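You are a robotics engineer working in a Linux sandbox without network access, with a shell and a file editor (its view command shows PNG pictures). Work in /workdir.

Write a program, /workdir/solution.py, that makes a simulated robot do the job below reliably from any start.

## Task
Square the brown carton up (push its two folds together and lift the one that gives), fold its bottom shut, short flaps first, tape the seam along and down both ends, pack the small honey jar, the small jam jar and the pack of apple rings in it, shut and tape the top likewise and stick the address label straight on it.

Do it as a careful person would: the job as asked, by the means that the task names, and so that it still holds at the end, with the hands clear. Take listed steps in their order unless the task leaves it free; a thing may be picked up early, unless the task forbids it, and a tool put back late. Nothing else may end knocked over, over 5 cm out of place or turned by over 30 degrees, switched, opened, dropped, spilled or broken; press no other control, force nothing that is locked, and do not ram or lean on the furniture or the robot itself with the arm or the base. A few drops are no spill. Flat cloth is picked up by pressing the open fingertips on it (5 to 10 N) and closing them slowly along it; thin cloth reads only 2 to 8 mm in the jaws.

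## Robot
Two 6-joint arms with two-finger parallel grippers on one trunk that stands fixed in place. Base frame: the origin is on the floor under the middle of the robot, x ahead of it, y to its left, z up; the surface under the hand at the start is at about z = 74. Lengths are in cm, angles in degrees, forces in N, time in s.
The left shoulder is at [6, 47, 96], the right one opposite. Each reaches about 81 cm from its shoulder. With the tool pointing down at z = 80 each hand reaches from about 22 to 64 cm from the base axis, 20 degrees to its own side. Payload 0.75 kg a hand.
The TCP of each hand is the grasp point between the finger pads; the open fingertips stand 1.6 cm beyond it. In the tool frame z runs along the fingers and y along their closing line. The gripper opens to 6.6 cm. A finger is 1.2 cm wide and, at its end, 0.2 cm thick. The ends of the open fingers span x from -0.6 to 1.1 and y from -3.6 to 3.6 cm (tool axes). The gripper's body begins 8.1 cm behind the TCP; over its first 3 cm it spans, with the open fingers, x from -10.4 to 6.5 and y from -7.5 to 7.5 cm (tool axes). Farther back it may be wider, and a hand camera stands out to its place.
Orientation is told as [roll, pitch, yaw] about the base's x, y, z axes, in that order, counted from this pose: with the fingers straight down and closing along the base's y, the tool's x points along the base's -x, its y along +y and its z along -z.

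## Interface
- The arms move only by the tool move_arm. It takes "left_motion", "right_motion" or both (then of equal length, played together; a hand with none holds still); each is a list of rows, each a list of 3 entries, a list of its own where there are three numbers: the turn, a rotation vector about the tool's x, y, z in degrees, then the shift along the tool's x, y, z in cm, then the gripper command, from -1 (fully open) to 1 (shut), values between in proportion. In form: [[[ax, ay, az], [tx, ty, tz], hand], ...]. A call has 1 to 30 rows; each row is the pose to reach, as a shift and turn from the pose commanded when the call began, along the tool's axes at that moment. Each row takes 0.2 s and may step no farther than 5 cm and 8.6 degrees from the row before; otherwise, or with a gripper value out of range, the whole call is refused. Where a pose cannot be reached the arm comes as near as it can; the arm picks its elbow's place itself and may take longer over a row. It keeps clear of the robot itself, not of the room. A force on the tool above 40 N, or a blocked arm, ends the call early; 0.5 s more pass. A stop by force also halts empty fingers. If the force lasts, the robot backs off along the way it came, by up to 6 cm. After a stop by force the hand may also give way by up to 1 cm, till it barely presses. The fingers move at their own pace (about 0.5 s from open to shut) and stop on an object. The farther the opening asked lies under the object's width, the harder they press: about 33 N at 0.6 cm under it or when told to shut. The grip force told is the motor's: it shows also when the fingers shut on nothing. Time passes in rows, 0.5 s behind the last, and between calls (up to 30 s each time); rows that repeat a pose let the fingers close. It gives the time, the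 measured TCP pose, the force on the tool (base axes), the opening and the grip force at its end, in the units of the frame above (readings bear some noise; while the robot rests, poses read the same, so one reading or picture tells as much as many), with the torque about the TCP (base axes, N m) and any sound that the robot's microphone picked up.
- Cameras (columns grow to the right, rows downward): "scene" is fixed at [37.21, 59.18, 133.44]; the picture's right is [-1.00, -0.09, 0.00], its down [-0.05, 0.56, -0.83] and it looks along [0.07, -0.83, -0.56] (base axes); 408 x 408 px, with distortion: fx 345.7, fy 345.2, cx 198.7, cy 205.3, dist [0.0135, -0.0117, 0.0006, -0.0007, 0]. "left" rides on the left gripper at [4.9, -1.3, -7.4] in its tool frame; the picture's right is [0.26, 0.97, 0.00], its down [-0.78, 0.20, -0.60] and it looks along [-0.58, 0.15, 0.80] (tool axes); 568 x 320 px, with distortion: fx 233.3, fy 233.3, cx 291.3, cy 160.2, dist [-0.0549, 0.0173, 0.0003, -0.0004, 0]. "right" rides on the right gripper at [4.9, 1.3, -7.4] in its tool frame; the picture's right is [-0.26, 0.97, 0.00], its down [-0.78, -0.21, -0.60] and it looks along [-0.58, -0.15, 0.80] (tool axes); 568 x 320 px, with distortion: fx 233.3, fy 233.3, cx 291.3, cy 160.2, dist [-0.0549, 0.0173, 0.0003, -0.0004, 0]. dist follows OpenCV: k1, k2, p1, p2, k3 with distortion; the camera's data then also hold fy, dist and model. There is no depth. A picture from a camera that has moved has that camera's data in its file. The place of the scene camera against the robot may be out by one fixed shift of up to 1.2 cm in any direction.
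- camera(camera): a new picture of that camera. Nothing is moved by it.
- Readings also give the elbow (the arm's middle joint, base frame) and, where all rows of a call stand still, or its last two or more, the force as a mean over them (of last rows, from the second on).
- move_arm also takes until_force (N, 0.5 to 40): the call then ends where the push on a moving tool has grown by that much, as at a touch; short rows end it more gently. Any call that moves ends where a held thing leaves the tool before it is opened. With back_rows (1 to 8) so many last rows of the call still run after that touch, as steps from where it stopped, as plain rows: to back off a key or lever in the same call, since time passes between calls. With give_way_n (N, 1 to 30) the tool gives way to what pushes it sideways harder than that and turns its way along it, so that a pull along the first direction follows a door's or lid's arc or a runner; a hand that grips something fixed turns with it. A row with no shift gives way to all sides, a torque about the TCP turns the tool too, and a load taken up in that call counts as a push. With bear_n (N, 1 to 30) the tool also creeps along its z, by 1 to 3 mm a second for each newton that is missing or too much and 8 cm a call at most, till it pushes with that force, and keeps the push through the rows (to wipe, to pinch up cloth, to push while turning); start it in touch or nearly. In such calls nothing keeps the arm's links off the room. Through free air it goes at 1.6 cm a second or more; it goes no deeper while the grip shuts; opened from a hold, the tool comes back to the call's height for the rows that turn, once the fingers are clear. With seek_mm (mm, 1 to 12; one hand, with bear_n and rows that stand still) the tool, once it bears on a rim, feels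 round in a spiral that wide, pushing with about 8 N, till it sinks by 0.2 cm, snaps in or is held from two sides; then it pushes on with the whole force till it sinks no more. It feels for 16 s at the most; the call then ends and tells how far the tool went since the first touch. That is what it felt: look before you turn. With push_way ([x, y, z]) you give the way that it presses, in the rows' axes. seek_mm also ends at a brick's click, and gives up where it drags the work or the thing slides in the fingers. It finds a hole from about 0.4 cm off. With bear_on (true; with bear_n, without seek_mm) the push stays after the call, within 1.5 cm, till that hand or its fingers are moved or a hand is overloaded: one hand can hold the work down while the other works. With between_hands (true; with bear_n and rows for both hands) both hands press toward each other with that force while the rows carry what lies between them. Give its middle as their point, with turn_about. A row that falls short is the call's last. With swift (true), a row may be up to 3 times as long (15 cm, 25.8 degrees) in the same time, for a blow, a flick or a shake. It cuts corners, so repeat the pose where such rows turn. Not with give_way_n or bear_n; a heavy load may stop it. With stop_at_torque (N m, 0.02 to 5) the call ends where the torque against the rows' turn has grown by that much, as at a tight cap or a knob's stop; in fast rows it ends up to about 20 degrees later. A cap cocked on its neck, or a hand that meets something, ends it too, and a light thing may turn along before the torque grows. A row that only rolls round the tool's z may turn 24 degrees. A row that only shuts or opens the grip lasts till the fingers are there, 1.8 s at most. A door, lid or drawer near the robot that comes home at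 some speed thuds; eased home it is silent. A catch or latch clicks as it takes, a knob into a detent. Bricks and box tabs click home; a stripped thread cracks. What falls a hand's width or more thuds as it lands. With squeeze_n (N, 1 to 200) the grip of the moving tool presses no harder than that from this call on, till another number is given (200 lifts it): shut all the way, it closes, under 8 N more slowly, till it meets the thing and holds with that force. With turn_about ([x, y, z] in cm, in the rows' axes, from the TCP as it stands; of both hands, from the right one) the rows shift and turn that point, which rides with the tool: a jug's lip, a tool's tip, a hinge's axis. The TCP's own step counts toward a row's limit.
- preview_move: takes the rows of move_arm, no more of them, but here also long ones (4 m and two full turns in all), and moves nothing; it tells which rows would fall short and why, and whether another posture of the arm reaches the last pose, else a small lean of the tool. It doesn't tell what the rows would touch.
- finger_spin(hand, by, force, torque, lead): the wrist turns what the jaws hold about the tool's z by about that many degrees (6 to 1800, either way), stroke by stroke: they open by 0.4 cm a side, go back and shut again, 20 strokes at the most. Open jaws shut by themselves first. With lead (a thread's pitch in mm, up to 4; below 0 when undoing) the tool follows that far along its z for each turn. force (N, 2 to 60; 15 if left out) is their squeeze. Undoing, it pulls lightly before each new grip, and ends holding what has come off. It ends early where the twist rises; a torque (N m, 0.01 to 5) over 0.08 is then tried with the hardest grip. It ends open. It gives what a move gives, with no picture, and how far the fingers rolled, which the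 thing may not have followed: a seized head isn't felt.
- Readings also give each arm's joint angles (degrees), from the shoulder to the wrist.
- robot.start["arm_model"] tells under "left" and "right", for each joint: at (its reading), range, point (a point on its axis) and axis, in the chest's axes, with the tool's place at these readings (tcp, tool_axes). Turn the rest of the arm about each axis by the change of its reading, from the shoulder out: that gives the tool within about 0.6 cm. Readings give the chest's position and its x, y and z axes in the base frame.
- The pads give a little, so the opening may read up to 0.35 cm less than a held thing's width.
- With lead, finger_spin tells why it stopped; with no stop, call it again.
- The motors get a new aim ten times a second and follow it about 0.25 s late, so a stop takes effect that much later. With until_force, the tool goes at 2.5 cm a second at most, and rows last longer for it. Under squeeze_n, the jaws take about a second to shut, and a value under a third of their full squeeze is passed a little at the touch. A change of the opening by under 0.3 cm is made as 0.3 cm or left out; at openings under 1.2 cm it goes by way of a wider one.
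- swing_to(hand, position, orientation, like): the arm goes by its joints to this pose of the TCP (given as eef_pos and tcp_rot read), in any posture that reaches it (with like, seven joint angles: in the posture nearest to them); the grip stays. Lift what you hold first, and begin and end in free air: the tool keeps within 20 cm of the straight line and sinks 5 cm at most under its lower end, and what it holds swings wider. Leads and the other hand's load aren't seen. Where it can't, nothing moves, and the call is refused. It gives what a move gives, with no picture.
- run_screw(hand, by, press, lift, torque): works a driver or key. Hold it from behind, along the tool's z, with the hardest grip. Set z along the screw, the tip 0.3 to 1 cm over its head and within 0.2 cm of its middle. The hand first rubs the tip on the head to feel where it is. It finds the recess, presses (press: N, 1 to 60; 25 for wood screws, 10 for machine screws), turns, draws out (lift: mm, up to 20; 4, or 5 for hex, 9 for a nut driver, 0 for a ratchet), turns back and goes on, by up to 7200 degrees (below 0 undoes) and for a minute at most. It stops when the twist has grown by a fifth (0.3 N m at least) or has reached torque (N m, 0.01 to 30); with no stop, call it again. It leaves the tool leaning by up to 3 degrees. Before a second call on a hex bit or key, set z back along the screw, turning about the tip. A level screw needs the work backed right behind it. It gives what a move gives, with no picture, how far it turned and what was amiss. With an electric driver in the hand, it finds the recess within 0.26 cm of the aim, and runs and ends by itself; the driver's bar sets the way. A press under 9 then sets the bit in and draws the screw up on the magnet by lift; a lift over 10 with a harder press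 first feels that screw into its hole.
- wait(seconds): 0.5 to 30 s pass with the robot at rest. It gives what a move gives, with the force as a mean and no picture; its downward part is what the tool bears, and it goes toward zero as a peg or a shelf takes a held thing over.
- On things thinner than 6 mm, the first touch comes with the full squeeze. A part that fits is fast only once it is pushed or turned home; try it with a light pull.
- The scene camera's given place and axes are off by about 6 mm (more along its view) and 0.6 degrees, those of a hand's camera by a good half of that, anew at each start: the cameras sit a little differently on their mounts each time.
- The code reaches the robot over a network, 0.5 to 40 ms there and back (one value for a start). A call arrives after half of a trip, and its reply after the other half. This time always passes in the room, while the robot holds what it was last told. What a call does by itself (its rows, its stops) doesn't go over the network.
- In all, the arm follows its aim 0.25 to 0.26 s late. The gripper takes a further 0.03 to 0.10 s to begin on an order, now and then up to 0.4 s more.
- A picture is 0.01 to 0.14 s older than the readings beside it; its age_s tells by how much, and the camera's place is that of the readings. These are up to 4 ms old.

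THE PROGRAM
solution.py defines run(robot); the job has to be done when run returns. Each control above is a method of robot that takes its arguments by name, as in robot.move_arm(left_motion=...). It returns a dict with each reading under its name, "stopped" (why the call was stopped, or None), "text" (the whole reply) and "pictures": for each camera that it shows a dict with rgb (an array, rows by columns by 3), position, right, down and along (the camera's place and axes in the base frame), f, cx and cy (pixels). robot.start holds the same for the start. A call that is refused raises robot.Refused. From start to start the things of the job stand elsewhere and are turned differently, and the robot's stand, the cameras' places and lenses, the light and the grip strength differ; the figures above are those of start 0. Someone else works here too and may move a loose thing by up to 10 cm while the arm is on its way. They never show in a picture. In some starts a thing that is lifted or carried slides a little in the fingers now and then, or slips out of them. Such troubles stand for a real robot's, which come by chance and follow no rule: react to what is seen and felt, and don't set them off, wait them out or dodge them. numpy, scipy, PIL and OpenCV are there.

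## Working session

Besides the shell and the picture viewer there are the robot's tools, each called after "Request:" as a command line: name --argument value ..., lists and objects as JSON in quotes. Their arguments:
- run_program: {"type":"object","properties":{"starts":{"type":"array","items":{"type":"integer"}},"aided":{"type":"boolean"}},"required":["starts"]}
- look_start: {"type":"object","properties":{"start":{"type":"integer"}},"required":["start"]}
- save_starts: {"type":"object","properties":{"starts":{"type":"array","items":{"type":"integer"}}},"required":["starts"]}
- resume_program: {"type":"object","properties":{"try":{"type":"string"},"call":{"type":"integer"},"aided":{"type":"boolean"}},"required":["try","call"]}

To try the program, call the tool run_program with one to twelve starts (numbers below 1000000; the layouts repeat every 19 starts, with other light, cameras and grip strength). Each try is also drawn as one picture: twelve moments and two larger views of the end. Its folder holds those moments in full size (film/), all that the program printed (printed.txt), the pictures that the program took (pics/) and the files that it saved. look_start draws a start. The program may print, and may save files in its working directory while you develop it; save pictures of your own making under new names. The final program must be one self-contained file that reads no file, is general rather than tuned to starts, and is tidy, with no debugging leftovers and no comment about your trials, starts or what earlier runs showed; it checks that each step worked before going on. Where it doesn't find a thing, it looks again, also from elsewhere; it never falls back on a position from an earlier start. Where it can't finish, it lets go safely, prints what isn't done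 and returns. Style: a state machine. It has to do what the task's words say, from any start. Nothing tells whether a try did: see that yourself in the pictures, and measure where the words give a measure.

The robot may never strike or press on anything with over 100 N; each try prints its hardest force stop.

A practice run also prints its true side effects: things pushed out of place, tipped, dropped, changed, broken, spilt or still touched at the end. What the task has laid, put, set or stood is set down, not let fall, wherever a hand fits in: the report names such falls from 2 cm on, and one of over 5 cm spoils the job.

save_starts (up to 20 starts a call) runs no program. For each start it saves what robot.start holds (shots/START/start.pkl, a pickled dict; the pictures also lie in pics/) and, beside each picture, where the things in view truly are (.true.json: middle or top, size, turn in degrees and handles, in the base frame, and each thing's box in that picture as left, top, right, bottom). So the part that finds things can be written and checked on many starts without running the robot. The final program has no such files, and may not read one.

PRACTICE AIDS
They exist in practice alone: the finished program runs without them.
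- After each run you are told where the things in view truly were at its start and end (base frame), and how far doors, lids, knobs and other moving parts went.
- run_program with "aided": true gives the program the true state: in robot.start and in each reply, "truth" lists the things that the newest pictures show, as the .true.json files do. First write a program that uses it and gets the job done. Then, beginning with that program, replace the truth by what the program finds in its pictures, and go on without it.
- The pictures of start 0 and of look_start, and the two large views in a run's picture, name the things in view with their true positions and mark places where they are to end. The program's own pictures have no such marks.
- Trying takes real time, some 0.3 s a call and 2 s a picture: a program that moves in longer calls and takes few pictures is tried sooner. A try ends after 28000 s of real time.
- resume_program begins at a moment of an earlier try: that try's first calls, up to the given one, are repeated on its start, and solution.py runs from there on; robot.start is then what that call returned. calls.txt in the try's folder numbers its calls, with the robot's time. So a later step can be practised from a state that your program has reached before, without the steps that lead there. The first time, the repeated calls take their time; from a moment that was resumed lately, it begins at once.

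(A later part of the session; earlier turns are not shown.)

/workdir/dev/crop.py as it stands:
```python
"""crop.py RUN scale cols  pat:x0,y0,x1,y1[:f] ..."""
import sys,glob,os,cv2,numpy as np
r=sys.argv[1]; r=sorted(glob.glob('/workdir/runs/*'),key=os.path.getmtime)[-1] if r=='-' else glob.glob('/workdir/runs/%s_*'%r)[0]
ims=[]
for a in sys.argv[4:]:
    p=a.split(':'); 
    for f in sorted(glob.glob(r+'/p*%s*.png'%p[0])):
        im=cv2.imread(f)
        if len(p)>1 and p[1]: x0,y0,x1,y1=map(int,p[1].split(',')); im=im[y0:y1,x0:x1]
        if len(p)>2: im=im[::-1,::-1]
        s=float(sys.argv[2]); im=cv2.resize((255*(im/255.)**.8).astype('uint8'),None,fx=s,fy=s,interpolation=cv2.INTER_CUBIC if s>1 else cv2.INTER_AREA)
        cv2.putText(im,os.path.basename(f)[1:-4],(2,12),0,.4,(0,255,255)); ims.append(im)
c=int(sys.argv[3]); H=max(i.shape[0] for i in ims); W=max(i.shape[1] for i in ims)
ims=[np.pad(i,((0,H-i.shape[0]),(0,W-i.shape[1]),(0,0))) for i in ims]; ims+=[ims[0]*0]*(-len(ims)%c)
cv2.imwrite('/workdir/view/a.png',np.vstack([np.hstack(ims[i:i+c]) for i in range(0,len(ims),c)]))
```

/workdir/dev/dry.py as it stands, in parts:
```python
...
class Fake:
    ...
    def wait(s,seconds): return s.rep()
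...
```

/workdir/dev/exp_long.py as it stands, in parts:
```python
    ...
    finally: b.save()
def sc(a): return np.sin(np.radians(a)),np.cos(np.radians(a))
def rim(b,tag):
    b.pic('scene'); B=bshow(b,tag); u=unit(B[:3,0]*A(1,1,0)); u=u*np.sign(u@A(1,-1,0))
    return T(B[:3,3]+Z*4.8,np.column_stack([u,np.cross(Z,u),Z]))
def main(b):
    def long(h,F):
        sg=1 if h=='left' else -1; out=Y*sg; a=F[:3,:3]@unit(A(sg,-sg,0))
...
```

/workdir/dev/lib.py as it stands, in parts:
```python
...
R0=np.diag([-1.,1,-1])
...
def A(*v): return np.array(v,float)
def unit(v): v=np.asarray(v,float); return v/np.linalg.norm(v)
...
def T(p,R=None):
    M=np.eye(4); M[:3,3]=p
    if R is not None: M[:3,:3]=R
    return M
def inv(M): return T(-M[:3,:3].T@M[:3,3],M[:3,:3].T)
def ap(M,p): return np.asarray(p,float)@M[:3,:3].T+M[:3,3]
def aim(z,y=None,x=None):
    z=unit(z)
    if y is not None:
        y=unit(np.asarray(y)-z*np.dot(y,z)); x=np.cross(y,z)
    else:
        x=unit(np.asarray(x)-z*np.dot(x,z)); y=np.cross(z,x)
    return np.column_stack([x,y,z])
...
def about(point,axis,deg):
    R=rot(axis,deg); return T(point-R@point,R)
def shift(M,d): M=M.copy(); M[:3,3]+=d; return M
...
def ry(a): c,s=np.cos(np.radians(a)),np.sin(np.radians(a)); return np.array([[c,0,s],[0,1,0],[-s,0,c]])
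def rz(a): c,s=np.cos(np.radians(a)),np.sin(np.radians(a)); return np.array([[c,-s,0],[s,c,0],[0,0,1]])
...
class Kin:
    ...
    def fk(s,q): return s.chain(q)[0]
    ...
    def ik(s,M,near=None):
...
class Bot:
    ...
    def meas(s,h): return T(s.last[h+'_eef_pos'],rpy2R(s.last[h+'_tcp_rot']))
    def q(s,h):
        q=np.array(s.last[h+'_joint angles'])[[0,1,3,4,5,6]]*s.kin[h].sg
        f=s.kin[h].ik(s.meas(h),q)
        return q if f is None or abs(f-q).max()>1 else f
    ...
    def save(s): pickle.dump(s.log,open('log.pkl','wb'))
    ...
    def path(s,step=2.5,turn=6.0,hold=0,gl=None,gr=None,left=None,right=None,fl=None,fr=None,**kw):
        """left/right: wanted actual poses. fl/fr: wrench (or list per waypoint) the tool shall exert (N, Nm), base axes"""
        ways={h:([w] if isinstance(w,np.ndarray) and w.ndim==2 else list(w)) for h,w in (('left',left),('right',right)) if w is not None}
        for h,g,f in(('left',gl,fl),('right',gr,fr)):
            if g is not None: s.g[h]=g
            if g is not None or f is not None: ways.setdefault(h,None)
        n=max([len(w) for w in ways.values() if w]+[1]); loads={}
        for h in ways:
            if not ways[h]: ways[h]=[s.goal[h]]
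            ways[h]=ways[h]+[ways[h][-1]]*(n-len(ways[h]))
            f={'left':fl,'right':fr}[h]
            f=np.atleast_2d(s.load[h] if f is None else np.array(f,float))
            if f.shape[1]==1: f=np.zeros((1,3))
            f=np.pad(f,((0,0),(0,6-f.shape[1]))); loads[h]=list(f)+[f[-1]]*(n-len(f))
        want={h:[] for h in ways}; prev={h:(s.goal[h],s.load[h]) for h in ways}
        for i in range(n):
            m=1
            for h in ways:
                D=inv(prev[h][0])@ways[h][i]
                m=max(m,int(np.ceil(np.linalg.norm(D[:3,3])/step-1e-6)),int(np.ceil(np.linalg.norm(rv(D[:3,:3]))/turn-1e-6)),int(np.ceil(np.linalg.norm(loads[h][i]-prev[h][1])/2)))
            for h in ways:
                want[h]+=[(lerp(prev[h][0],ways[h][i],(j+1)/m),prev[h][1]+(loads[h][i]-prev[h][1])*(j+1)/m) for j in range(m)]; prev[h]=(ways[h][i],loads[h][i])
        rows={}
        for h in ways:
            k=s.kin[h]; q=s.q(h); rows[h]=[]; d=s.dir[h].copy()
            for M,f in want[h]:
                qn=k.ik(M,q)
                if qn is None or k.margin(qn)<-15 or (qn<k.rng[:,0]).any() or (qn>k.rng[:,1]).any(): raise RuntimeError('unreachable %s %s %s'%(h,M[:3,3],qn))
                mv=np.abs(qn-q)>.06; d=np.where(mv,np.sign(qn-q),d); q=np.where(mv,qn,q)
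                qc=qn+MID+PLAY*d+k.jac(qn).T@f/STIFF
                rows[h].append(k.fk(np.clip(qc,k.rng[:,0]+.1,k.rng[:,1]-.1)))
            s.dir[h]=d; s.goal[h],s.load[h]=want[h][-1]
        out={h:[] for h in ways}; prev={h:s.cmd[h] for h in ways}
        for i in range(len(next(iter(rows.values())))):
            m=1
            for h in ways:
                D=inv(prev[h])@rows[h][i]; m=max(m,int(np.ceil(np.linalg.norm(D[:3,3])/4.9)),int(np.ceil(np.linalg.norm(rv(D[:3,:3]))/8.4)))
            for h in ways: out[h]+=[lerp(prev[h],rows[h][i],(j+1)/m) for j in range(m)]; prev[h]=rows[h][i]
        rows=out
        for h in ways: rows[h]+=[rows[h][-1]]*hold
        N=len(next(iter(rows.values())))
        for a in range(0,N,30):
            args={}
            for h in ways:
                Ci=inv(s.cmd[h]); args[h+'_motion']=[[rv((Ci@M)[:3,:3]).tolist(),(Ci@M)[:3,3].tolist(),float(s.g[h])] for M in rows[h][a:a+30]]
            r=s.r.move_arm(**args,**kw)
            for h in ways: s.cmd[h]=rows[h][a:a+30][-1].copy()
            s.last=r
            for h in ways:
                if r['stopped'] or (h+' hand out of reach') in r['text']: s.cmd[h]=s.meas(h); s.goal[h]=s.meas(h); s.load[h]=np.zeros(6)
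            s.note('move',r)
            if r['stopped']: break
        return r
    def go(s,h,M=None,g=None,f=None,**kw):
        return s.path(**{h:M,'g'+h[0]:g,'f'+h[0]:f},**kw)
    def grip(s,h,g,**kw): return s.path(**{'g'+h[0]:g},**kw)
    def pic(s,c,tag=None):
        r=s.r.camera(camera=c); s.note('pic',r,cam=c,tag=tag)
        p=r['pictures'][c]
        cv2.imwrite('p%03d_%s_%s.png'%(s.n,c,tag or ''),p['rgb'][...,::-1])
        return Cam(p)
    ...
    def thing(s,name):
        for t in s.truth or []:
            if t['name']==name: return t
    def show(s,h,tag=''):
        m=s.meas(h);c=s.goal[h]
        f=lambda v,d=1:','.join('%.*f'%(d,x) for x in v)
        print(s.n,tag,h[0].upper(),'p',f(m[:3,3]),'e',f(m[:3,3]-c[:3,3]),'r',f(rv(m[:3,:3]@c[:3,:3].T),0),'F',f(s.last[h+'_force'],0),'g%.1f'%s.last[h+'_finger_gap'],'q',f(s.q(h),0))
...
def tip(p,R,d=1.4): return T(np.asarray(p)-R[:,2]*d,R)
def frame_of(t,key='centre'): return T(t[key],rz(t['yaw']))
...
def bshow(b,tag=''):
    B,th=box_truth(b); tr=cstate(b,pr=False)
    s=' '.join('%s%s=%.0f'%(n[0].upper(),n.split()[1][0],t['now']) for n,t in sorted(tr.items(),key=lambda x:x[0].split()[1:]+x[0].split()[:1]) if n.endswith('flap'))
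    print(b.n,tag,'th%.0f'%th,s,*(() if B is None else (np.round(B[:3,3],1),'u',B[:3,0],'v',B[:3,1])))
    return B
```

View /workdir/view/a.png

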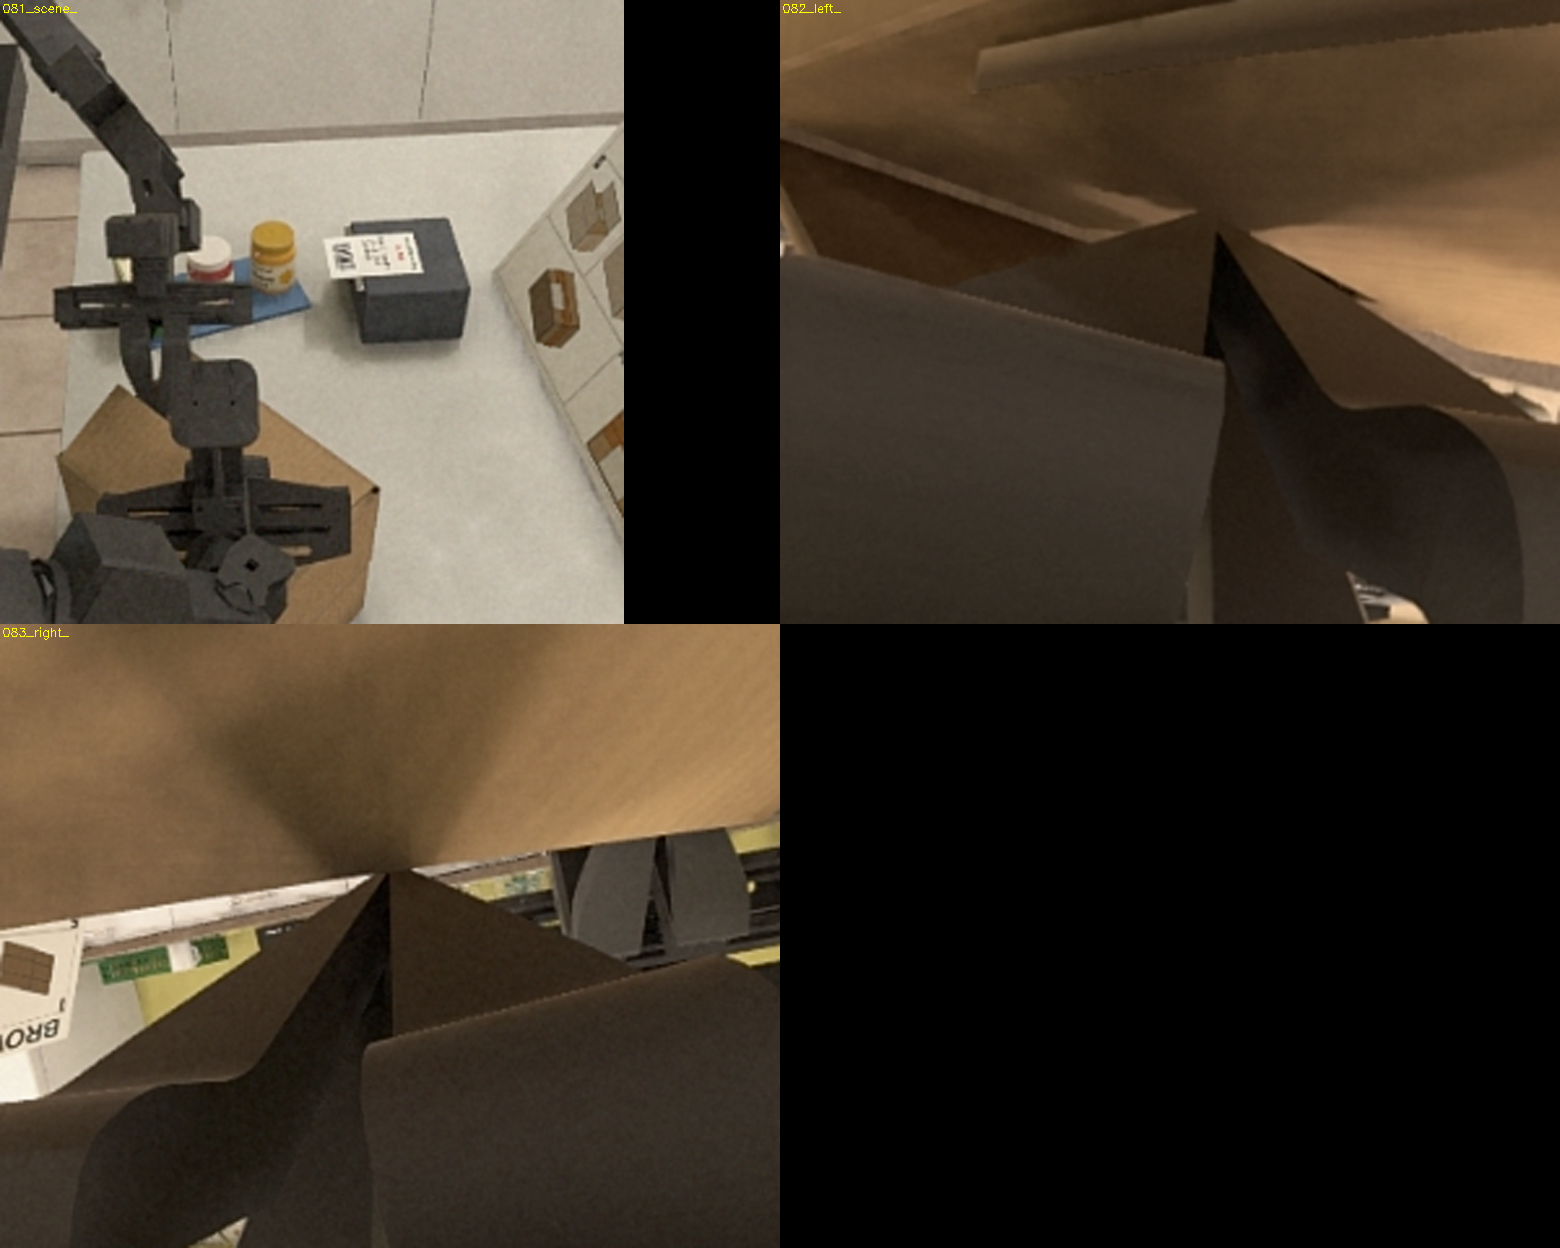

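```bash
cd /workdir; python3 - <<'E'
s=open('dev/lib.py').read()
s=s.replace("""        for h,g,f in(('left',gl,fl),('right',gr,fr)):
            if g is not None: s.g[h]=g
""","""        gs={}
        for h,g,f in(('left',gl,fl),('right',gr,fr)):
            if g is not None and np.ndim(g): gs[h]=[s.g[h]]+list(g); s.g[h]=g[-1]
            elif g is not None: s.g[h]=g
""")
s=s.replace("""        want={h:[] for h in ways}; prev={h:(s.goal[h],s.load[h]) for h in ways}
""","""        want={h:[] for h in ways}; prev={h:(s.goal[h],s.load[h]) for h in ways}; par=[]
""")
s=s.replace("""            for h in ways:
                want[h]+=[(lerp""","""            par+=[i+(j+1)/m for j in range(m)]
            for h in ways:
                want[h]+=[(lerp""")
s=s.replace("""        out={h:[] for h in ways}; prev={h:s.cmd[h] for h in ways}
""","""        out={h:[] for h in ways}; prev={h:s.cmd[h] for h in ways}; par2=[]
""")
s=s.replace("""            for h in ways: out[h]+=[lerp""","""            par2+=[par[i]]*m
            for h in ways: out[h]+=[lerp""")
s=s.replace("""        N=len(next(iter(rows.values())))
""","""        N=len(next(iter(rows.values()))); par2+=[par2[-1]]*hold
        G={h:np.interp(par2,range(len(gs[h])),gs[h]) if h in gs else [s.g[h]]*N for h in ways}
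""")
s=s.replace("float(s.g[h])] for M in rows[h][a:a+30]]","float(g)] for M,g in zip(rows[h][a:a+30],G[h][a:a+30])]")
s+='''
def sc(a): return np.sin(np.radians(a)),np.cos(np.radians(a))
def rim(b,tag):
    b.pic('scene'); B=bshow(b,tag); u=unit(B[:3,0]*A(1,1,0)); u=u*np.sign(u@A(1,-1,0))
    return T(B[:3,3]+Z*4.8,np.column_stack([u,np.cross(Z,u),Z]))
'''
open('dev/lib.py','w').write(s)
E
python3 - <<'E'
import pickle,glob,sys
sys.path.insert(0,'/workdir/dev')
S=set()
for f in glob.glob('/workdir/runs/*/log.pkl'):
    try:
        L=pickle.load(open(f,'rb'))
    except Exception as e: continue
    for e in L:
        if 'g' in e and 'last' in e:
            for h in('left','right'):
                if e['last'][h+'_finger_force']<3: S.add((round(e['g'][h],2),round(e['last'][h+'_finger_gap'],1)))
print(sorted(S))
E
```

```text
[(-1.0, 6.4), (-1.0, 6.5), (-1.0, 6.6), (-0.6, 5.3), (-0.5, 5.0), (-0.4, 4.6), (-0.4, 4.7), (-0.3, 4.2), (-0.3, 4.3), (-0.3, 4.4), (-0.3, 4.5), (-0.2, 3.8), (-0.2, 3.9), (-0.2, 4.0), (-0.2, 4.1), (0, 3.2), (0, 3.3), (0, 3.4), (1, 0.0), (1, 0.1), (1, 0.2)]
```

```bash
cd /workdir; cat > solution.py <<'E'
import sys; sys.path.insert(0,'/workdir/dev')
from lib import *
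def run(robot):
    b=Bot(robot,('036',75))
    try: main(b)
    finally: b.save()
def main(b):
    def long(h,F):
        sg=1 if h=='left' else -1; out=Y*sg; a=F[:3,:3]@unit(A(sg,-sg,0))
        def P(f):
            ga=np.interp(f,[42,58,80],[0,16,32]); d=2.2; s,k=sc(f)
            p=ap(F,A(-3*sg,7*sg,0)+7.15*(-out*s+Z*k)+(out*k+Z*s)*.35); R=aim(-Z*sc(ga)[0]+a*sc(ga)[1],x=-Z-a)
            return T(p-R@A(.6+d*.33,0,1.6-d),R)
        b.go(h,[shift(P(0),-a*5+Z*4),shift(P(0),Z*1.2)],g=1); b.go(h,P(0),f=-Z*8,step=.5); f0=0
        for f in (48,66,82):
            an=np.linspace(f0,f,int((f-f0)/4)+2)[1:]
            b.go(h,[P(x) for x in an],f=[-Z*np.interp(x,[30,70],[10,6])-F[:3,1]*sg*2*sc(x)[1] for x in an],step=.5); bshow(b,'at %d'%f); b.show(h); f0=f
        b.wait(4)
        b.go(h,[shift(P(x),Z*1.5) for x in(66,48,30)]+[shift(P(30),Z*4-a*8)],f=0,step=1.5)
    b.go('left',[shift(b.goal['left'],A(0,1,4)),shift(b.goal['left'],A(-2,8,10))],f=0,step=1.5)
    F=rim(b,'far'); long('right',F); F=rim(b,'near')
    b.go('right',T([38,-44,100],R0))
    b.pic('right','find'); G=frame_of(b.thing('red tape gun')); n,v=G[:3,0],G[:3,1]
    RL=F[:3,:3]@aim(-Z*1.3+X,x=-Z)
    Hd=lambda f: tip(ap(F,[-6,0,5.1*sc(f)[1]+.35*sc(f)[0]]),RL,1.6); gg=lambda f: 1-(2*(7-5.1*sc(f)[0]+.35*sc(f)[1])-.4)/3.3
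    b.go('left',[shift(Hd(45),Z*7),shift(Hd(45),Z*1)],g=-1); b.go('left',Hd(45),f=-Z*8,step=.5); bshow(b,'touch'); b.show('left')
    for an in ((55,65),(75,90)):
        b.go('left',[Hd(f) for f in an],g=[max(-1,gg(f)) for f in an],f=[-Z*np.interp(f,[45,90],[9,19]) for f in an],step=.4); bshow(b,'hold'); b.show('left')
    b.pic('scene'); b.pic('left'); b.mem['F']=rim(b,'held')
    R=aim(-Z,x=-n); P=ap(G,[-4.5,-1.72,0]); P[2]=76; M=tip(P,R,1.6)
    b.go('right',[M@T([0,0,-8]),M@T([0,0,-2]),M],g=-.3,step=1.5); b.grip('right',1,hold=4)
    H=inv(b.meas('right'))@frame_of(b.thing('red tape gun'))
    b.go('right',[shift(M,Z*13),shift(M,Z*24)],step=1,f=Z*3)
    t=b.thing('red tape gun'); a=np.degrees(np.arcsin((t['handles'][0][2]-t['centre'][2])/9.38)); print(a)
    b.mem['H']=about(A(0,0,1.3),Y,a)@H; b.mem['G']=G; b.mem['M']=M; b.pic('scene')
E
python3 dev/dry.py 036 75
```

```text
dry ok, t=207
```

Request:
resume_program --try "036_start18" --call 75 --aided true

```text
start 18: the program ran to its end; ended at 212 s after 23 calls; force stops 0; side effects: parcel back bottom is still touched; parcel front bottom is still touched; parcel gun is still touched; picture: runs/038_start18/film.png
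truly, at the start (base frame, cm): brown carton middle [45.4, -8.2, 74.2], turned -89.0 degrees; small honey jar middle [47.6, 20.8, 78.2], turned -74.0 degrees; brown carton inside top [41.2, -8.2, 81.3], turned -89.0 degrees; small jam jar middle [40.6, 18.8, 78.2], turned -74.0 degrees; pack of apple rings middle [33.5, 16.8, 78.3], turned -74.0 degrees; address label middle [57.8, 16.5, 81.5], turned -90.0 degrees; brown carton left bottom flap middle [37.3, -5.2, 74.8], turned to 0.0 degrees (shut 90.0, open 0.0); brown carton front bottom flap middle [37.0, -8.3, 74.2], turned to 0.0 degrees (shut 90.0, open 0.0); brown carton back bottom flap middle [37.1, -22.2, 75.1], turned to 0.0 degrees (shut 90.0, open 0.0); brown carton left wall middle [45.3, -5.2, 74.8], turned to 2.0 degrees (shut 90.0, open 0.0); brown carton right bottom flap middle [37.5, -25.3, 74.4], turned to -0.0 degrees (shut 90.0, open 0.0); brown carton back wall middle [45.5, -22.2, 75.1], turned to 178.0 degrees (shut 90.0, open 0.0); farm goods board middle [40.6, 18.8, 74.4], turned -74.0 degrees; brown carton right wall middle [45.5, -25.2, 74.4], turned to 2.0 degrees (shut 90.0, open 0.0); brown carton left top flap middle [53.3, -5.1, 74.8], turned to 0.0 degrees (shut 90.0, open 0.0); brown carton front top flap middle [53.8, -8.1, 74.2], turned to 0.0 degrees (shut 90.0, open 0.0)
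truly, at the end (base frame, cm): brown carton middle [34.6, -21.1, 85.9], turned -51.0 degrees; small honey jar middle [47.6, 20.8, 78.2], turned -74.0 degrees; brown carton inside top [40.2, -16.6, 90.1], turned -51.0 degrees; small jam jar middle [40.6, 18.8, 78.2], turned -74.0 degrees; pack of apple rings middle [33.5, 16.8, 78.3], turned -74.0 degrees; address label middle [57.8, 16.5, 81.5], turned -90.0 degrees; brown carton left bottom flap middle [36.0, -11.5, 90.3], turned to 90.0 degrees (shut 90.0, open 0.0); brown carton left wall middle [33.8, -8.7, 85.9], turned to 89.8 degrees (shut 90.0, open 0.0); brown carton front bottom flap middle [37.3, -18.9, 90.7], turned to 90.3 degrees (shut 90.0, open 0.0); red tape gun middle [44.9, -43.1, 96.7], turned -16.0 degrees; brown carton back bottom flap middle [43.0, -14.4, 90.7], turned to 90.0 degrees (shut 90.0, open 0.0); brown carton back wall middle [45.8, -12.1, 85.9], turned to 90.2 degrees (shut 90.0, open 0.0); brown carton right bottom flap middle [44.3, -21.8, 90.3], turned to 90.0 degrees (shut 90.0, open 0.0); brown carton front top flap middle [34.6, -21.1, 77.5], turned to 0.9 degrees (shut 90.0, open 0.0); brown carton right wall middle [46.5, -24.6, 85.9], turned to 89.8 degrees (shut 90.0, open 0.0); brown carton right top flap middle [46.5, -24.6, 77.9], turned to 0.0 degrees (shut 90.0, open 0.0)
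truly, parts that move: brown carton left bottom flap turns from 90 (shut) to 0 (open) degrees: 0 at the start, 0 to 101.4 on the way, 90 at the end; brown carton front bottom flap turns from 90 (shut) to 0 (open) degrees: 0 at the start, -1 to 90.3 on the way, 90.3 at the end; brown carton back bottom flap turns from 90 (shut) to 0 (open) degrees: 0 at the start, -1.5 to 90.6 on the way, 90 at the end; brown carton left wall turns from 90 (shut) to 0 (open) degrees: 2 at the start, 2 to 92.6 on the way, 89.8 at the end; brown carton right bottom flap turns from 90 (shut) to 0 (open) degrees: -0 at the start, -0 to 93.4 on the way, 90 at the end; brown carton back wall turns from 90 (shut) to 0 (open) degrees: 178 at the start, 87.4 to 178 on the way, 90.2 at the end; brown carton right wall turns from 90 (shut) to 0 (open) degrees: 2 at the start, 2 to 92.6 on the way, 89.8 at the end; brown carton left top flap turns from 90 (shut) to 0 (open) degrees: 0 at the start, 0 to 0 on the way, -0 at the end
77 far th92 Bb=48 Fb=-1 Lb=88 Rb=85 Bt=2 Ft=-0 Lt=-0 Rt=0 [ 39.9 -16.5  85.9] u [ 0.62 -0.78 -0.  ] v [ 0.  0. -1.]
80 at 48 th90 Bb=47 Fb=52 Lb=87 Rb=87 Bt=1 Ft=-0 Lt=-0 Rt=0 [ 40.1 -16.7  85.9] u [ 0.62 -0.78  0.  ] v [-0. -0. -1.]
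80  R p 40.3,-19.4,96.6 e -0.1,-0.1,-0.4 r -1,-0,0 F -1,-1,2 g0.0 q 14,18,125,102,72,-143
81 at 66 th90 Bb=47 Fb=71 Lb=88 Rb=88 Bt=2 Ft=-0 Lt=-0 Rt=0 [ 40.2 -16.6  85.9] u [ 0.62 -0.78 -0.  ] v [-0.  0. -1.]
81  R p 41.3,-18.2,94.6 e -0.2,-0.0,-0.4 r -1,-0,0 F 1,-2,-0 g0.0 q 17,15,120,89,58,-130
82 at 82 th90 Bb=47 Fb=90 Lb=90 Rb=90 Bt=2 Ft=0 Lt=-0 Rt=0 [ 40.2 -16.6  85.9] u [ 0.62 -0.78  0.  ] v [ 0. -0. -1.]
82  R p 41.7,-17.6,92.2 e -0.3,0.0,-0.6 r -1,0,0 F -8,-3,6 g0.0 q 20,16,116,79,50,-120
85 near th90 Bb=47 Fb=50 Lb=87 Rb=87 Ft=1 Lt=-0 Rt=0 [ 40.2 -16.6  85.9] u [ 0.62 -0.78  0.  ] v [-0. -0. -1.]
89 touch th90 Bb=54 Fb=52 Lb=87 Rb=87 Bt=1 Ft=1 Lt=-0 Rt=0 [ 40.2 -16.7  85.9] u [ 0.62 -0.78 -0.  ] v [ 0.  0. -1.]
89  L p 35.8,-10.7,95.2 e -0.0,0.5,-0.6 r 1,-0,-0 F 1,-3,5 g6.6 q -65,39,59,12,47,-19
90 hold th90 Bb=77 Fb=77 Lb=89 Rb=89 Bt=1 Ft=1 Lt=-0 Rt=0 [ 40.2 -16.6  85.9] u [ 0.62 -0.78  0.  ] v [-0. -0. -1.]
90  L p 35.8,-10.6,93.4 e -0.0,0.6,-1.0 r 1,0,0 F 2,-6,10 g4.6 q -65,40,61,13,45,-20
91 hold th90 Bb=90 Fb=90 Lb=90 Rb=90 Bt=2 Ft=1 Lt=-0 Rt=0 [ 40.2 -16.6  85.9] u [ 0.63 -0.78 -0.  ] v [-0. -0. -1.]
91  L p 35.7,-10.7,92.2 e -0.2,0.5,-0.1 r 1,0,1 F 1,-5,26 g3.4 q -66,40,63,14,42,-22
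94 held th90 Bb=90 Fb=90 Lb=90 Rb=90 Ft=1 Rt=0 [ 40.2 -16.6  85.9] u [ 0.63 -0.78  0.  ] v [ 0. -0. -1.]
46.46441367412906
```

```bash
cd /workdir; cp solution.py dev/exp_close.py; tail -3 runs/038_start18/calls.txt | cut -c1-150
cat > dev/gunlib.py <<'E'
from lib import *
NOSE=A(14.2,-5.1,0)
def GP(F,u,z,tilt,w=0,side=5):
    R=np.column_stack([-Z,X,-Y])@rz(tilt)@ry(-side)
    return F@T(A(u,w,z)-R@NOSE,R)
def gmove(b,pts,**k):
    """pts: (u,z,tilt,fu,fz)"""
    F=b.mem['F']; Hi=inv(b.mem['H']); Ms=[];fs=[]
    for u,z,t,fu,fz in pts:
        G=GP(F,u,z,t); M=G@Hi; f=F[:3,:3]@A(fu,0,fz)
        Ms.append(M); fs.append(np.r_[f+Z*3,(np.cross(ap(G,NOSE)-M[:3,3],f)+np.cross(ap(G,[2,0,0])-M[:3,3],Z*3))/100])
    k.setdefault('step',.8); k.setdefault('turn',4)
    return b.go('right',Ms,f=fs,**k)
def gshow(b,tag=''):
    t=b.thing('red tape gun'); G=b.meas('right')@b.mem['H']; Fi=inv(b.mem['F']); s=''
    if t:
        c=np.array(t['centre']); d=c-t['handles'][0]; d0=G[:3,:3]@A(9.38,1.72,0); s='dc %s dd %s'%(np.round(Fi[:3,:3]@(c-G[:3,3]),1),np.round(Fi[:3,:3]@(d-d0),1))
    print(b.n,tag,'nose',np.round(ap(Fi@G,NOSE),1),s,'gap',b.last['right_finger_gap'],'F',np.round(Fi[:3,:3]@b.last['right_force']),[t['name'] for t in b.truth if 'tape' in t['name'] and 'gun' not in t['name']] or '')
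E
cat > solution.py <<'E'
import sys; sys.path.insert(0,'/workdir/dev')
from gunlib import *
def run(robot):
    b=Bot(robot,('038',98))
    try: main(b)
    finally: b.save()
def main(b):
    print(b.thing('red tape gun'))
    gmove(b,[(22,3,0,0,0),(19,-1,-60,0,0),(13,-4,-70,0,0)],step=2); gshow(b,'pre'); b.pic('scene','pre'); b.pic('right','pre')
    gmove(b,[(11.5,-4,-70,0,0),(11.5,-4,-70,-5,-1)],step=.4,hold=3); gshow(b,'wall'); bshow(b); b.pic('scene','wall')
    gmove(b,[(11.5,-.3,-70,-5,-1)],step=.5); gshow(b,'up'); b.pic('scene','up')
    gmove(b,[(10.35+1.15*sc(a)[0],.35+1.15*sc(a)[1]-.5*sc(a)[0],10-a*.85,-6*sc(a)[0],-6*sc(a)[1]) for a in(80,60,40,20,0)],step=.5); gshow(b,'edge'); bshow(b); b.pic('scene','edge'); b.pic('left','edge')
    gmove(b,[(3,1.5,10,0,-10)],step=.5); gshow(b,'top'); bshow(b); b.pic('scene','top'); b.pic('left','top'); b.pic('right','top')
E
python3 dev/dry.py 038 98
```

```text
96 206.9 s move_arm
97 212.2 s move_arm
98 212.2 s camera
DRY FAIL [9] RuntimeError('unreachable right [ 64.95 -45.26  96.58] None')
```

```bash
cd /workdir; sed -i 's/\[(22,3,0,0,0),(19,-1,-60,0,0),(13,-4,-70,0,0)\]/[(15,3,0,0,0),(14,0,-40,0,0),(13,-4,-70,0,0)]/' solution.py; python3 dev/dry.py 038 98
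```

```text
DRY FAIL [13] RuntimeError('unreachable right [ 45.27 -20.75 112.24] [ 35.99  -2.45  89.72  -6.55  53.69 175.94]')
```

```bash
cd /workdir; sed -i 's/10-a\*.85/-a*.8/; s/(3,1.5,10,0,-10)/(4,1.5,0,1,-10)/' solution.py; python3 dev/dry.py 038 98
```

```text
dry ok, t=243
```

Request:
resume_program --try "038_start18" --call 98 --aided true

```text
start 18: the program ran to its end; ended at 244 s after 16 calls; force stops 0; side effects: parcel back bottom is still touched; parcel front bottom is still touched; parcel gun is still touched; picture: runs/039_start18/film.png
truly, at the start (base frame, cm): brown carton middle [45.4, -8.2, 74.2], turned -89.0 degrees; small honey jar middle [47.6, 20.8, 78.2], turned -74.0 degrees; brown carton inside top [41.2, -8.2, 81.3], turned -89.0 degrees; small jam jar middle [40.6, 18.8, 78.2], turned -74.0 degrees; pack of apple rings middle [33.5, 16.8, 78.3], turned -74.0 degrees; address label middle [57.8, 16.5, 81.5], turned -90.0 degrees; brown carton left bottom flap middle [37.3, -5.2, 74.8], turned to 0.0 degrees (shut 90.0, open 0.0); brown carton front bottom flap middle [37.0, -8.3, 74.2], turned to 0.0 degrees (shut 90.0, open 0.0); brown carton back bottom flap middle [37.1, -22.2, 75.1], turned to 0.0 degrees (shut 90.0, open 0.0); brown carton left wall middle [45.3, -5.2, 74.8], turned to 2.0 degrees (shut 90.0, open 0.0); brown carton right bottom flap middle [37.5, -25.3, 74.4], turned to -0.0 degrees (shut 90.0, open 0.0); brown carton back wall middle [45.5, -22.2, 75.1], turned to 178.0 degrees (shut 90.0, open 0.0); farm goods board middle [40.6, 18.8, 74.4], turned -74.0 degrees; brown carton right wall middle [45.5, -25.2, 74.4], turned to 2.0 degrees (shut 90.0, open 0.0); brown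 carton left top flap middle [53.3, -5.1, 74.8], turned to 0.0 degrees (shut 90.0, open 0.0); brown carton front top flap middle [53.8, -8.1, 74.2], turned to 0.0 degrees (shut 90.0, open 0.0)
truly, at the end (base frame, cm): brown carton middle [34.6, -21.1, 85.9], turned -51.0 degrees; brown carton inside top [40.1, -16.6, 90.1], turned -51.0 degrees; address label middle [57.8, 16.5, 81.5], turned -90.0 degrees; brown carton left bottom flap middle [36.0, -11.5, 90.3], turned to 90.0 degrees (shut 90.0, open 0.0); brown carton left wall middle [33.8, -8.7, 85.9], turned to 89.9 degrees (shut 90.0, open 0.0); brown carton front bottom flap middle [37.3, -18.9, 90.7], turned to 90.3 degrees (shut 90.0, open 0.0); red tape gun middle [48.8, -25.6, 104.3], turned -82.0 degrees; brown carton back bottom flap middle [43.0, -14.4, 90.7], turned to 90.1 degrees (shut 90.0, open 0.0); brown carton back wall middle [45.8, -12.1, 85.9], turned to 90.1 degrees (shut 90.0, open 0.0); brown carton right bottom flap middle [44.3, -21.8, 90.3], turned to 90.0 degrees (shut 90.0, open 0.0); brown carton front top flap middle [34.6, -21.1, 77.5], turned to 0.9 degrees (shut 90.0, open 0.0); brown carton right wall middle [46.5, -24.6, 85.9], turned to 89.9 degrees (shut 90.0, open 0.0); brown carton right top flap middle [46.5, -24.6, 77.9], turned to 0.0 degrees (shut 90.0, open 0.0); label feeder middle [61.3, 16.5, 77.7], turned -90.0 degrees
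truly, parts that move: brown carton left bottom flap turns from 90 (shut) to 0 (open) degrees: 0 at the start, 0 to 96.4 on the way, 90 at the end; brown carton front bottom flap turns from 90 (shut) to 0 (open) degrees: 0 at the start, -1 to 90.3 on the way, 90.3 at the end; brown carton back bottom flap turns from 90 (shut) to 0 (open) degrees: 0 at the start, 0 to 90.3 on the way, 90.1 at the end; brown carton left wall turns from 90 (shut) to 0 (open) degrees: 2 at the start, 2 to 92.3 on the way, 89.9 at the end; brown carton right bottom flap turns from 90 (shut) to 0 (open) degrees: -0 at the start, -0 to 90 on the way, 90 at the end; brown carton back wall turns from 90 (shut) to 0 (open) degrees: 178 at the start, 87.7 to 178 on the way, 90.1 at the end; brown carton right wall turns from 90 (shut) to 0 (open) degrees: 2 at the start, 2 to 92.3 on the way, 89.9 at the end; brown carton left top flap turns from 90 (shut) to 0 (open) degrees: 0 at the start, 0 to 0 on the way, 0 at the end
{'name': 'red tape gun', 'centre': [44.9, -43.1, 96.7], 'size': [30.7, 12.5, 5.8], 'yaw': -16.0, 'tilt': 46, 'foot_top_z': [83.5, 110.0], 'handles': [[38.2, -43.0, 103.5]]}
100 pre nose [13.  -0.3 -4.5] dc [-0.6  0.2 -0.4] dd [ 0.  -0.4  0.2] gap 2.18 F [-9. -6. -1.] 
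103 wall nose [12.1 -0.1 -5.2] dc [-0.6  0.1 -0.5] dd [ 0.1 -0.7 -0. ] gap 2.18 F [19.  7. -7.] 
103  th90 Bb=90 Fb=90 Lb=90 Rb=90 Ft=1 Rt=0 [ 40.2 -16.6  85.9] u [ 0.62 -0.78  0.  ] v [ 0. -0. -1.]
   !! 105 move heard: rip
105 up nose [11.6 -0.3 -2. ] dc [-0.1  0.1 -0.8] dd [ 0.7 -0.7 -0.7] gap 2.28 F [ 7.  0. -9.] 
108 edge nose [10.7 -0.7 -0. ] dc [ 0.2  0.4 -0.4] dd [0.3 0.  0.1] gap 2.21 F [ 5. 10. -0.] 
108  th90 Bb=90 Fb=90 Lb=90 Rb=90 Ft=1 Rt=0 [ 40.2 -16.6  85.9] u [ 0.62 -0.78  0.  ] v [ 0. -0. -1.]
   !! 111 move heard: rip
111 top nose [ 7.1 -1.4 -0.7] dc [ 1.3  0.4 -0. ] dd [ 1.9 -0.1  0.7] gap 2.58 F [ 8. 11. -1.] 
111  th90 Bb=90 Fb=90 Lb=90 Rb=90 Ft=1 Rt=0 [ 40.2 -16.6  85.9] u [ 0.62 -0.78  0.  ] v [ 0. -0. -1.]
```

```bash
cd /workdir; python3 dev/crop.py 039 1.6 3 scene_pre:100,130,408,408 scene_wall:100,130,408,408 scene_up:100,130,408,408 scene_edge:100,130,408,408 scene_top:100,130,408,408 right_top:130,20,438,298
```

```text
(no output)
```

View /workdir/view/a.png

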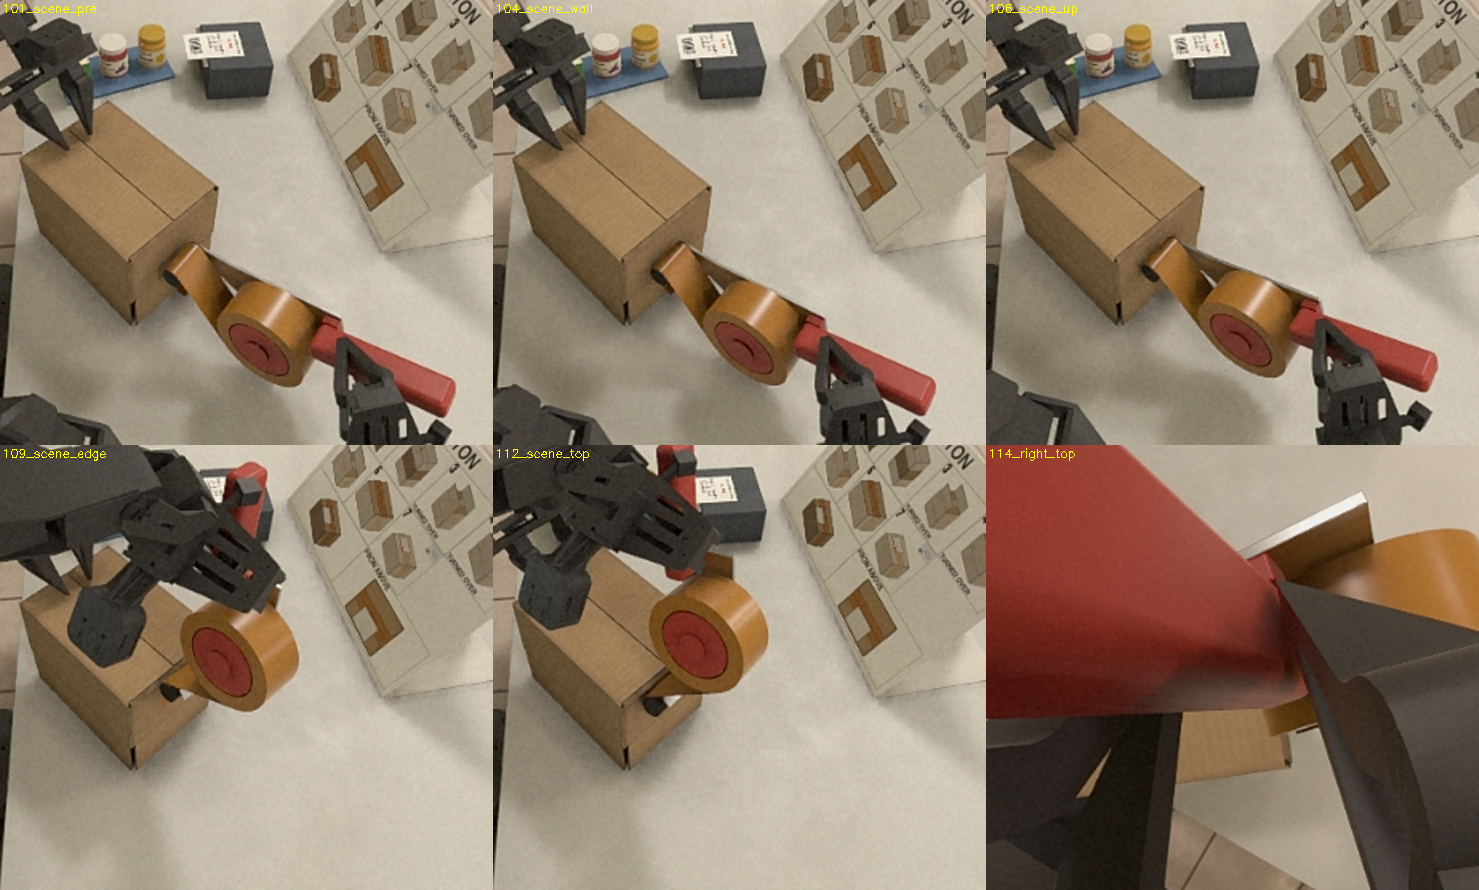

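```bash
cd /workdir
cat > solution.py <<'E'
import sys; sys.path.insert(0,'/workdir/dev')
from gunlib import *
def run(robot):
    b=Bot(robot,('038',94))
    try: main(b)
    finally: b.save()
def hang(b,M0,H):
    t=b.thing('red tape gun'); d=inv(b.meas('right'))[:3,:3]@(np.array(t['centre'])-t['handles'][0])
    a=np.degrees(np.arctan2(d[2],d[0])); print('hang %.1f'%a,d,'handle',ap(inv(b.meas('right')),t['handles'][0]),b.last['right_finger_gap']); return a
def main(b):
    b.mem['F']=rim(b,'held'); b.pic('right')
    G=frame_of(b.thing('red tape gun')); n,v=G[:3,0],G[:3,1]; k=b.kin['right']
    P=ap(G,[-4.4,-1.72,0]); P[2]=76; M=tip(P,aim(-Z,x=n),1.6); q=k.ik(M); print(q); q[5]=np.clip(q[5],-172,172); M=k.fk(q)
    b.go('right',[k.fk(np.r_[k.ik(shift(M,Z*14))[:5],q[5]*s]) for s in(.3,.6,1)],g=-.3,turn=8)
    b.go('right',[M@T([0,0,-2]),M],step=1.5); b.grip('right',1,hold=4)
    H=inv(b.meas('right'))@frame_of(b.thing('red tape gun'))
    b.go('right',[shift(M,Z*13+n*4),shift(M,Z*25+n*6)],step=1,f=Z*3); b.pic('scene'); hang(b,M,H)
    M2=b.goal['right']; b.go('right',about(M2[:3,3],v,-25)@M2); b.pic('scene'); a=hang(b,M,H)
    if hasattr(b.r,'worst'): a=68
    b.mem['H']=about(A(0,0,1.3),-Y,a)@H; b.mem['G']=G; b.mem['M']=M
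    q0=b.q('right'); q1=k.ik(GP(b.mem['F'],17,3,0)@inv(b.mem['H']))
    b.go('right',[k.fk(q0+(q1-q0)*s) for s in np.linspace(0,1,7)[1:]],turn=8); b.pic('scene'); gshow(b,'ready'); hang(b,M,H); b.pic('right','ready')
    gmove(b,[(14,0,-25,0,0),(13,-5,-45,0,0)],step=1.5); gshow(b,'pre')
    gmove(b,[(11.5,-5,-45,0,0),(11.5,-5,-45,-3,0)],step=.4,hold=3); gshow(b,'wall'); b.pic('scene','wall')
    gmove(b,[(11.5,-2,-35,-3,3),(11.5,1,-20,-2,3),(11,3,-10,-1,3)],step=.5); gshow(b,'up'); b.pic('scene','up')
    gmove(b,[(8.5,2.5,-10,-3,1),(8,1.5,-10,-3,-10)],step=.5); gshow(b,'edge'); bshow(b); b.pic('scene','edge')
    gmove(b,[(2,1.5,-10,-3,-12)],step=.5); gshow(b,'top'); bshow(b); b.pic('scene','top'); b.pic('left','top'); b.pic('right','top')
E
python3 dev/dry.py 038 94
```

```text
dry ok, t=242
```

Request:
resume_program --try "038_start18" --call 94 --aided true

```text
start 18: the program ran to its end; ended at 243 s after 24 calls; force stops 0; side effects: parcel back bottom is still touched; parcel front bottom is still touched; parcel gun is still touched; picture: runs/040_start18/film.png
truly, at the start (base frame, cm): brown carton middle [45.4, -8.2, 74.2], turned -89.0 degrees; small honey jar middle [47.6, 20.8, 78.2], turned -74.0 degrees; brown carton inside top [41.2, -8.2, 81.3], turned -89.0 degrees; small jam jar middle [40.6, 18.8, 78.2], turned -74.0 degrees; pack of apple rings middle [33.5, 16.8, 78.3], turned -74.0 degrees; address label middle [57.8, 16.5, 81.5], turned -90.0 degrees; brown carton left bottom flap middle [37.3, -5.2, 74.8], turned to 0.0 degrees (shut 90.0, open 0.0); brown carton front bottom flap middle [37.0, -8.3, 74.2], turned to 0.0 degrees (shut 90.0, open 0.0); brown carton back bottom flap middle [37.1, -22.2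, 75.1], turned to 0.0 degrees (shut 90.0, open 0.0); brown carton left wall middle [45.3, -5.2, 74.8], turned to 2.0 degrees (shut 90.0, open 0.0); brown carton right bottom flap middle [37.5, -25.3, 74.4], turned to -0.0 degrees (shut 90.0, open 0.0); brown carton back wall middle [45.5, -22.2, 75.1], turned to 178.0 degrees (shut 90.0, open 0.0); farm goods board middle [40.6, 18.8, 74.4], turned -74.0 degrees; brown carton right wall middle [45.5, -25.2, 74.4], turned to 2.0 degrees (shut 90.0, open 0.0); brown carton left top flap middle [53.3, -5.1, 74.8], turned to 0.0 degrees (shut 90.0, open 0.0); brown carton front top flap middle [53.8, -8.1, 74.2], turned to 0.0 degrees (shut 90.0, open 0.0)
truly, at the end (base frame, cm): brown carton middle [34.5, -21.1, 85.9], turned -51.0 degrees; small honey jar middle [47.6, 20.8, 78.2], turned -74.0 degrees; brown carton inside top [40.1, -16.7, 90.1], turned -51.0 degrees; small jam jar middle [40.6, 18.8, 78.2], turned -74.0 degrees; pack of apple rings middle [33.5, 16.8, 78.3], turned -74.0 degrees; address label middle [57.8, 16.5, 81.5], turned -90.0 degrees; brown carton left bottom flap middle [36.0, -11.5, 90.3], turned to 90.0 degrees (shut 90.0, open 0.0); brown carton left wall middle [33.8, -8.7, 85.9], turned to 89.8 degrees (shut 90.0, open 0.0); red tape gun middle [47.1, -25.3, 105.6], turned -146.0 degrees; brown carton front bottom flap middle [37.3, -18.9, 90.7], turned to 90.4 degrees (shut 90.0, open 0.0); brown carton back bottom flap middle [42.9, -14.4, 90.7], turned to 90.1 degrees (shut 90.0, open 0.0); brown carton back wall middle [45.7, -12.2, 85.9], turned to 90.2 degrees (shut 90.0, open 0.0); brown carton right bottom flap middle [44.3, -21.8, 90.3], turned to 90.0 degrees (shut 90.0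, open 0.0); brown carton front top flap middle [34.6, -21.1, 77.5], turned to 1.4 degrees (shut 90.0, open 0.0); brown carton right wall middle [46.5, -24.6, 85.9], turned to 89.8 degrees (shut 90.0, open 0.0); brown carton right top flap middle [46.5, -24.6, 77.9], turned to 0.0 degrees (shut 90.0, open 0.0)
truly, parts that move: brown carton left bottom flap turns from 90 (shut) to 0 (open) degrees: 0 at the start, 0 to 96.4 on the way, 90 at the end; brown carton front bottom flap turns from 90 (shut) to 0 (open) degrees: 0 at the start, -1 to 90.4 on the way, 90.4 at the end; brown carton back bottom flap turns from 90 (shut) to 0 (open) degrees: 0 at the start, 0 to 90.3 on the way, 90.1 at the end; brown carton left wall turns from 90 (shut) to 0 (open) degrees: 2 at the start, 2 to 92.3 on the way, 89.8 at the end; brown carton right bottom flap turns from 90 (shut) to 0 (open) degrees: -0 at the start, -0 to 90 on the way, 90 at the end; brown carton back wall turns from 90 (shut) to 0 (open) degrees: 178 at the start, 87.7 to 178 on the way, 90.2 at the end; brown carton right wall turns from 90 (shut) to 0 (open) degrees: 2 at the start, 2 to 92.3 on the way, 89.8 at the end; brown carton left top flap turns from 90 (shut) to 0 (open) degrees: 0 at the start, 0 to 0 on the way, 0 at the end
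95 held th90 Bb=90 Fb=90 Lb=90 Rb=90 Bt=2 Ft=1 Rt=0 [ 40.2 -16.6  85.9] u [ 0.63 -0.78  0.  ] v [ 0. -0. -1.]
[   5.45   22.99  119.26    0.     37.75 -159.55]
hang 49.5 [ 6.09 -1.51  7.14] handle [-2.88 -0.02 -2.97] 2.18
hang 56.7 [ 5.11 -1.59  7.79] handle [-2.27 -0.08 -3.19] 2.18
105 ready nose [16.8 -0.1  3. ] dc [ 0.  -0.9  0.4] dd [-0.1 -2.1  0.4] gap 2.18 F [ -4. -10. -11.] 
hang 55.3 [ 5.32 -1.81  7.68] handle [-2.39 -0.01 -3.08] 2.18
107 pre nose [13.1 -0.2 -5.5] dc [ 0.2 -1.1  0.1] dd [ 0.3 -2.3  0.4] gap 2.18 F [-11. -11.  -6.] 
108 wall nose [11.  -0.2 -6.1] dc [ 0.2 -1.   0.2] dd [ 0.4 -2.2  0.4] gap 2.18 F [15. 15. -3.] 
111 up nose [10.6  0.5  2.8] dc [ 0.2 -1.   0.4] dd [ 0.2 -2.2  0.5] gap 2.18 F [ 5. 11.  1.] 
113 edge nose [ 7.8 -0.1  0.8] dc [ 0.3 -1.1  0.4] dd [ 0.2 -2.2  0.6] gap 2.18 F [ 6. 13. 10.] 
113  th90 Bb=90 Fb=90 Lb=90 Rb=90 Ft=1 Rt=0 [ 40.2 -16.6  85.9] u [ 0.63 -0.78  0.  ] v [ 0. -0. -1.]
115 top nose [ 3.4 -0.3  0.9] dc [ 0.7 -1.2  0.8] dd [ 1.1 -2.4  0.7] gap 2.28 F [6. 6. 6.] 
115  th90 Bb=90 Fb=90 Lb=90 Rb=90 Ft=1 Rt=0 [ 40.1 -16.7  85.9] u [ 0.63 -0.78  0.  ] v [ 0. -0. -1.]
```

```bash
cd /workdir
echo "def DRY(b): return type(b.r).__name__=='Fake'" >> dev/lib.py
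sed -i "s/hasattr(b.r,'worst'): a=68/DRY(b): a=56/; s/about(A(0,0,1.3),-Y,a)/about(A(0,0,1.2),-Y,a-1)/" solution.py; python3 dev/dry.py 038 94
```

```text
dry ok, t=242
```

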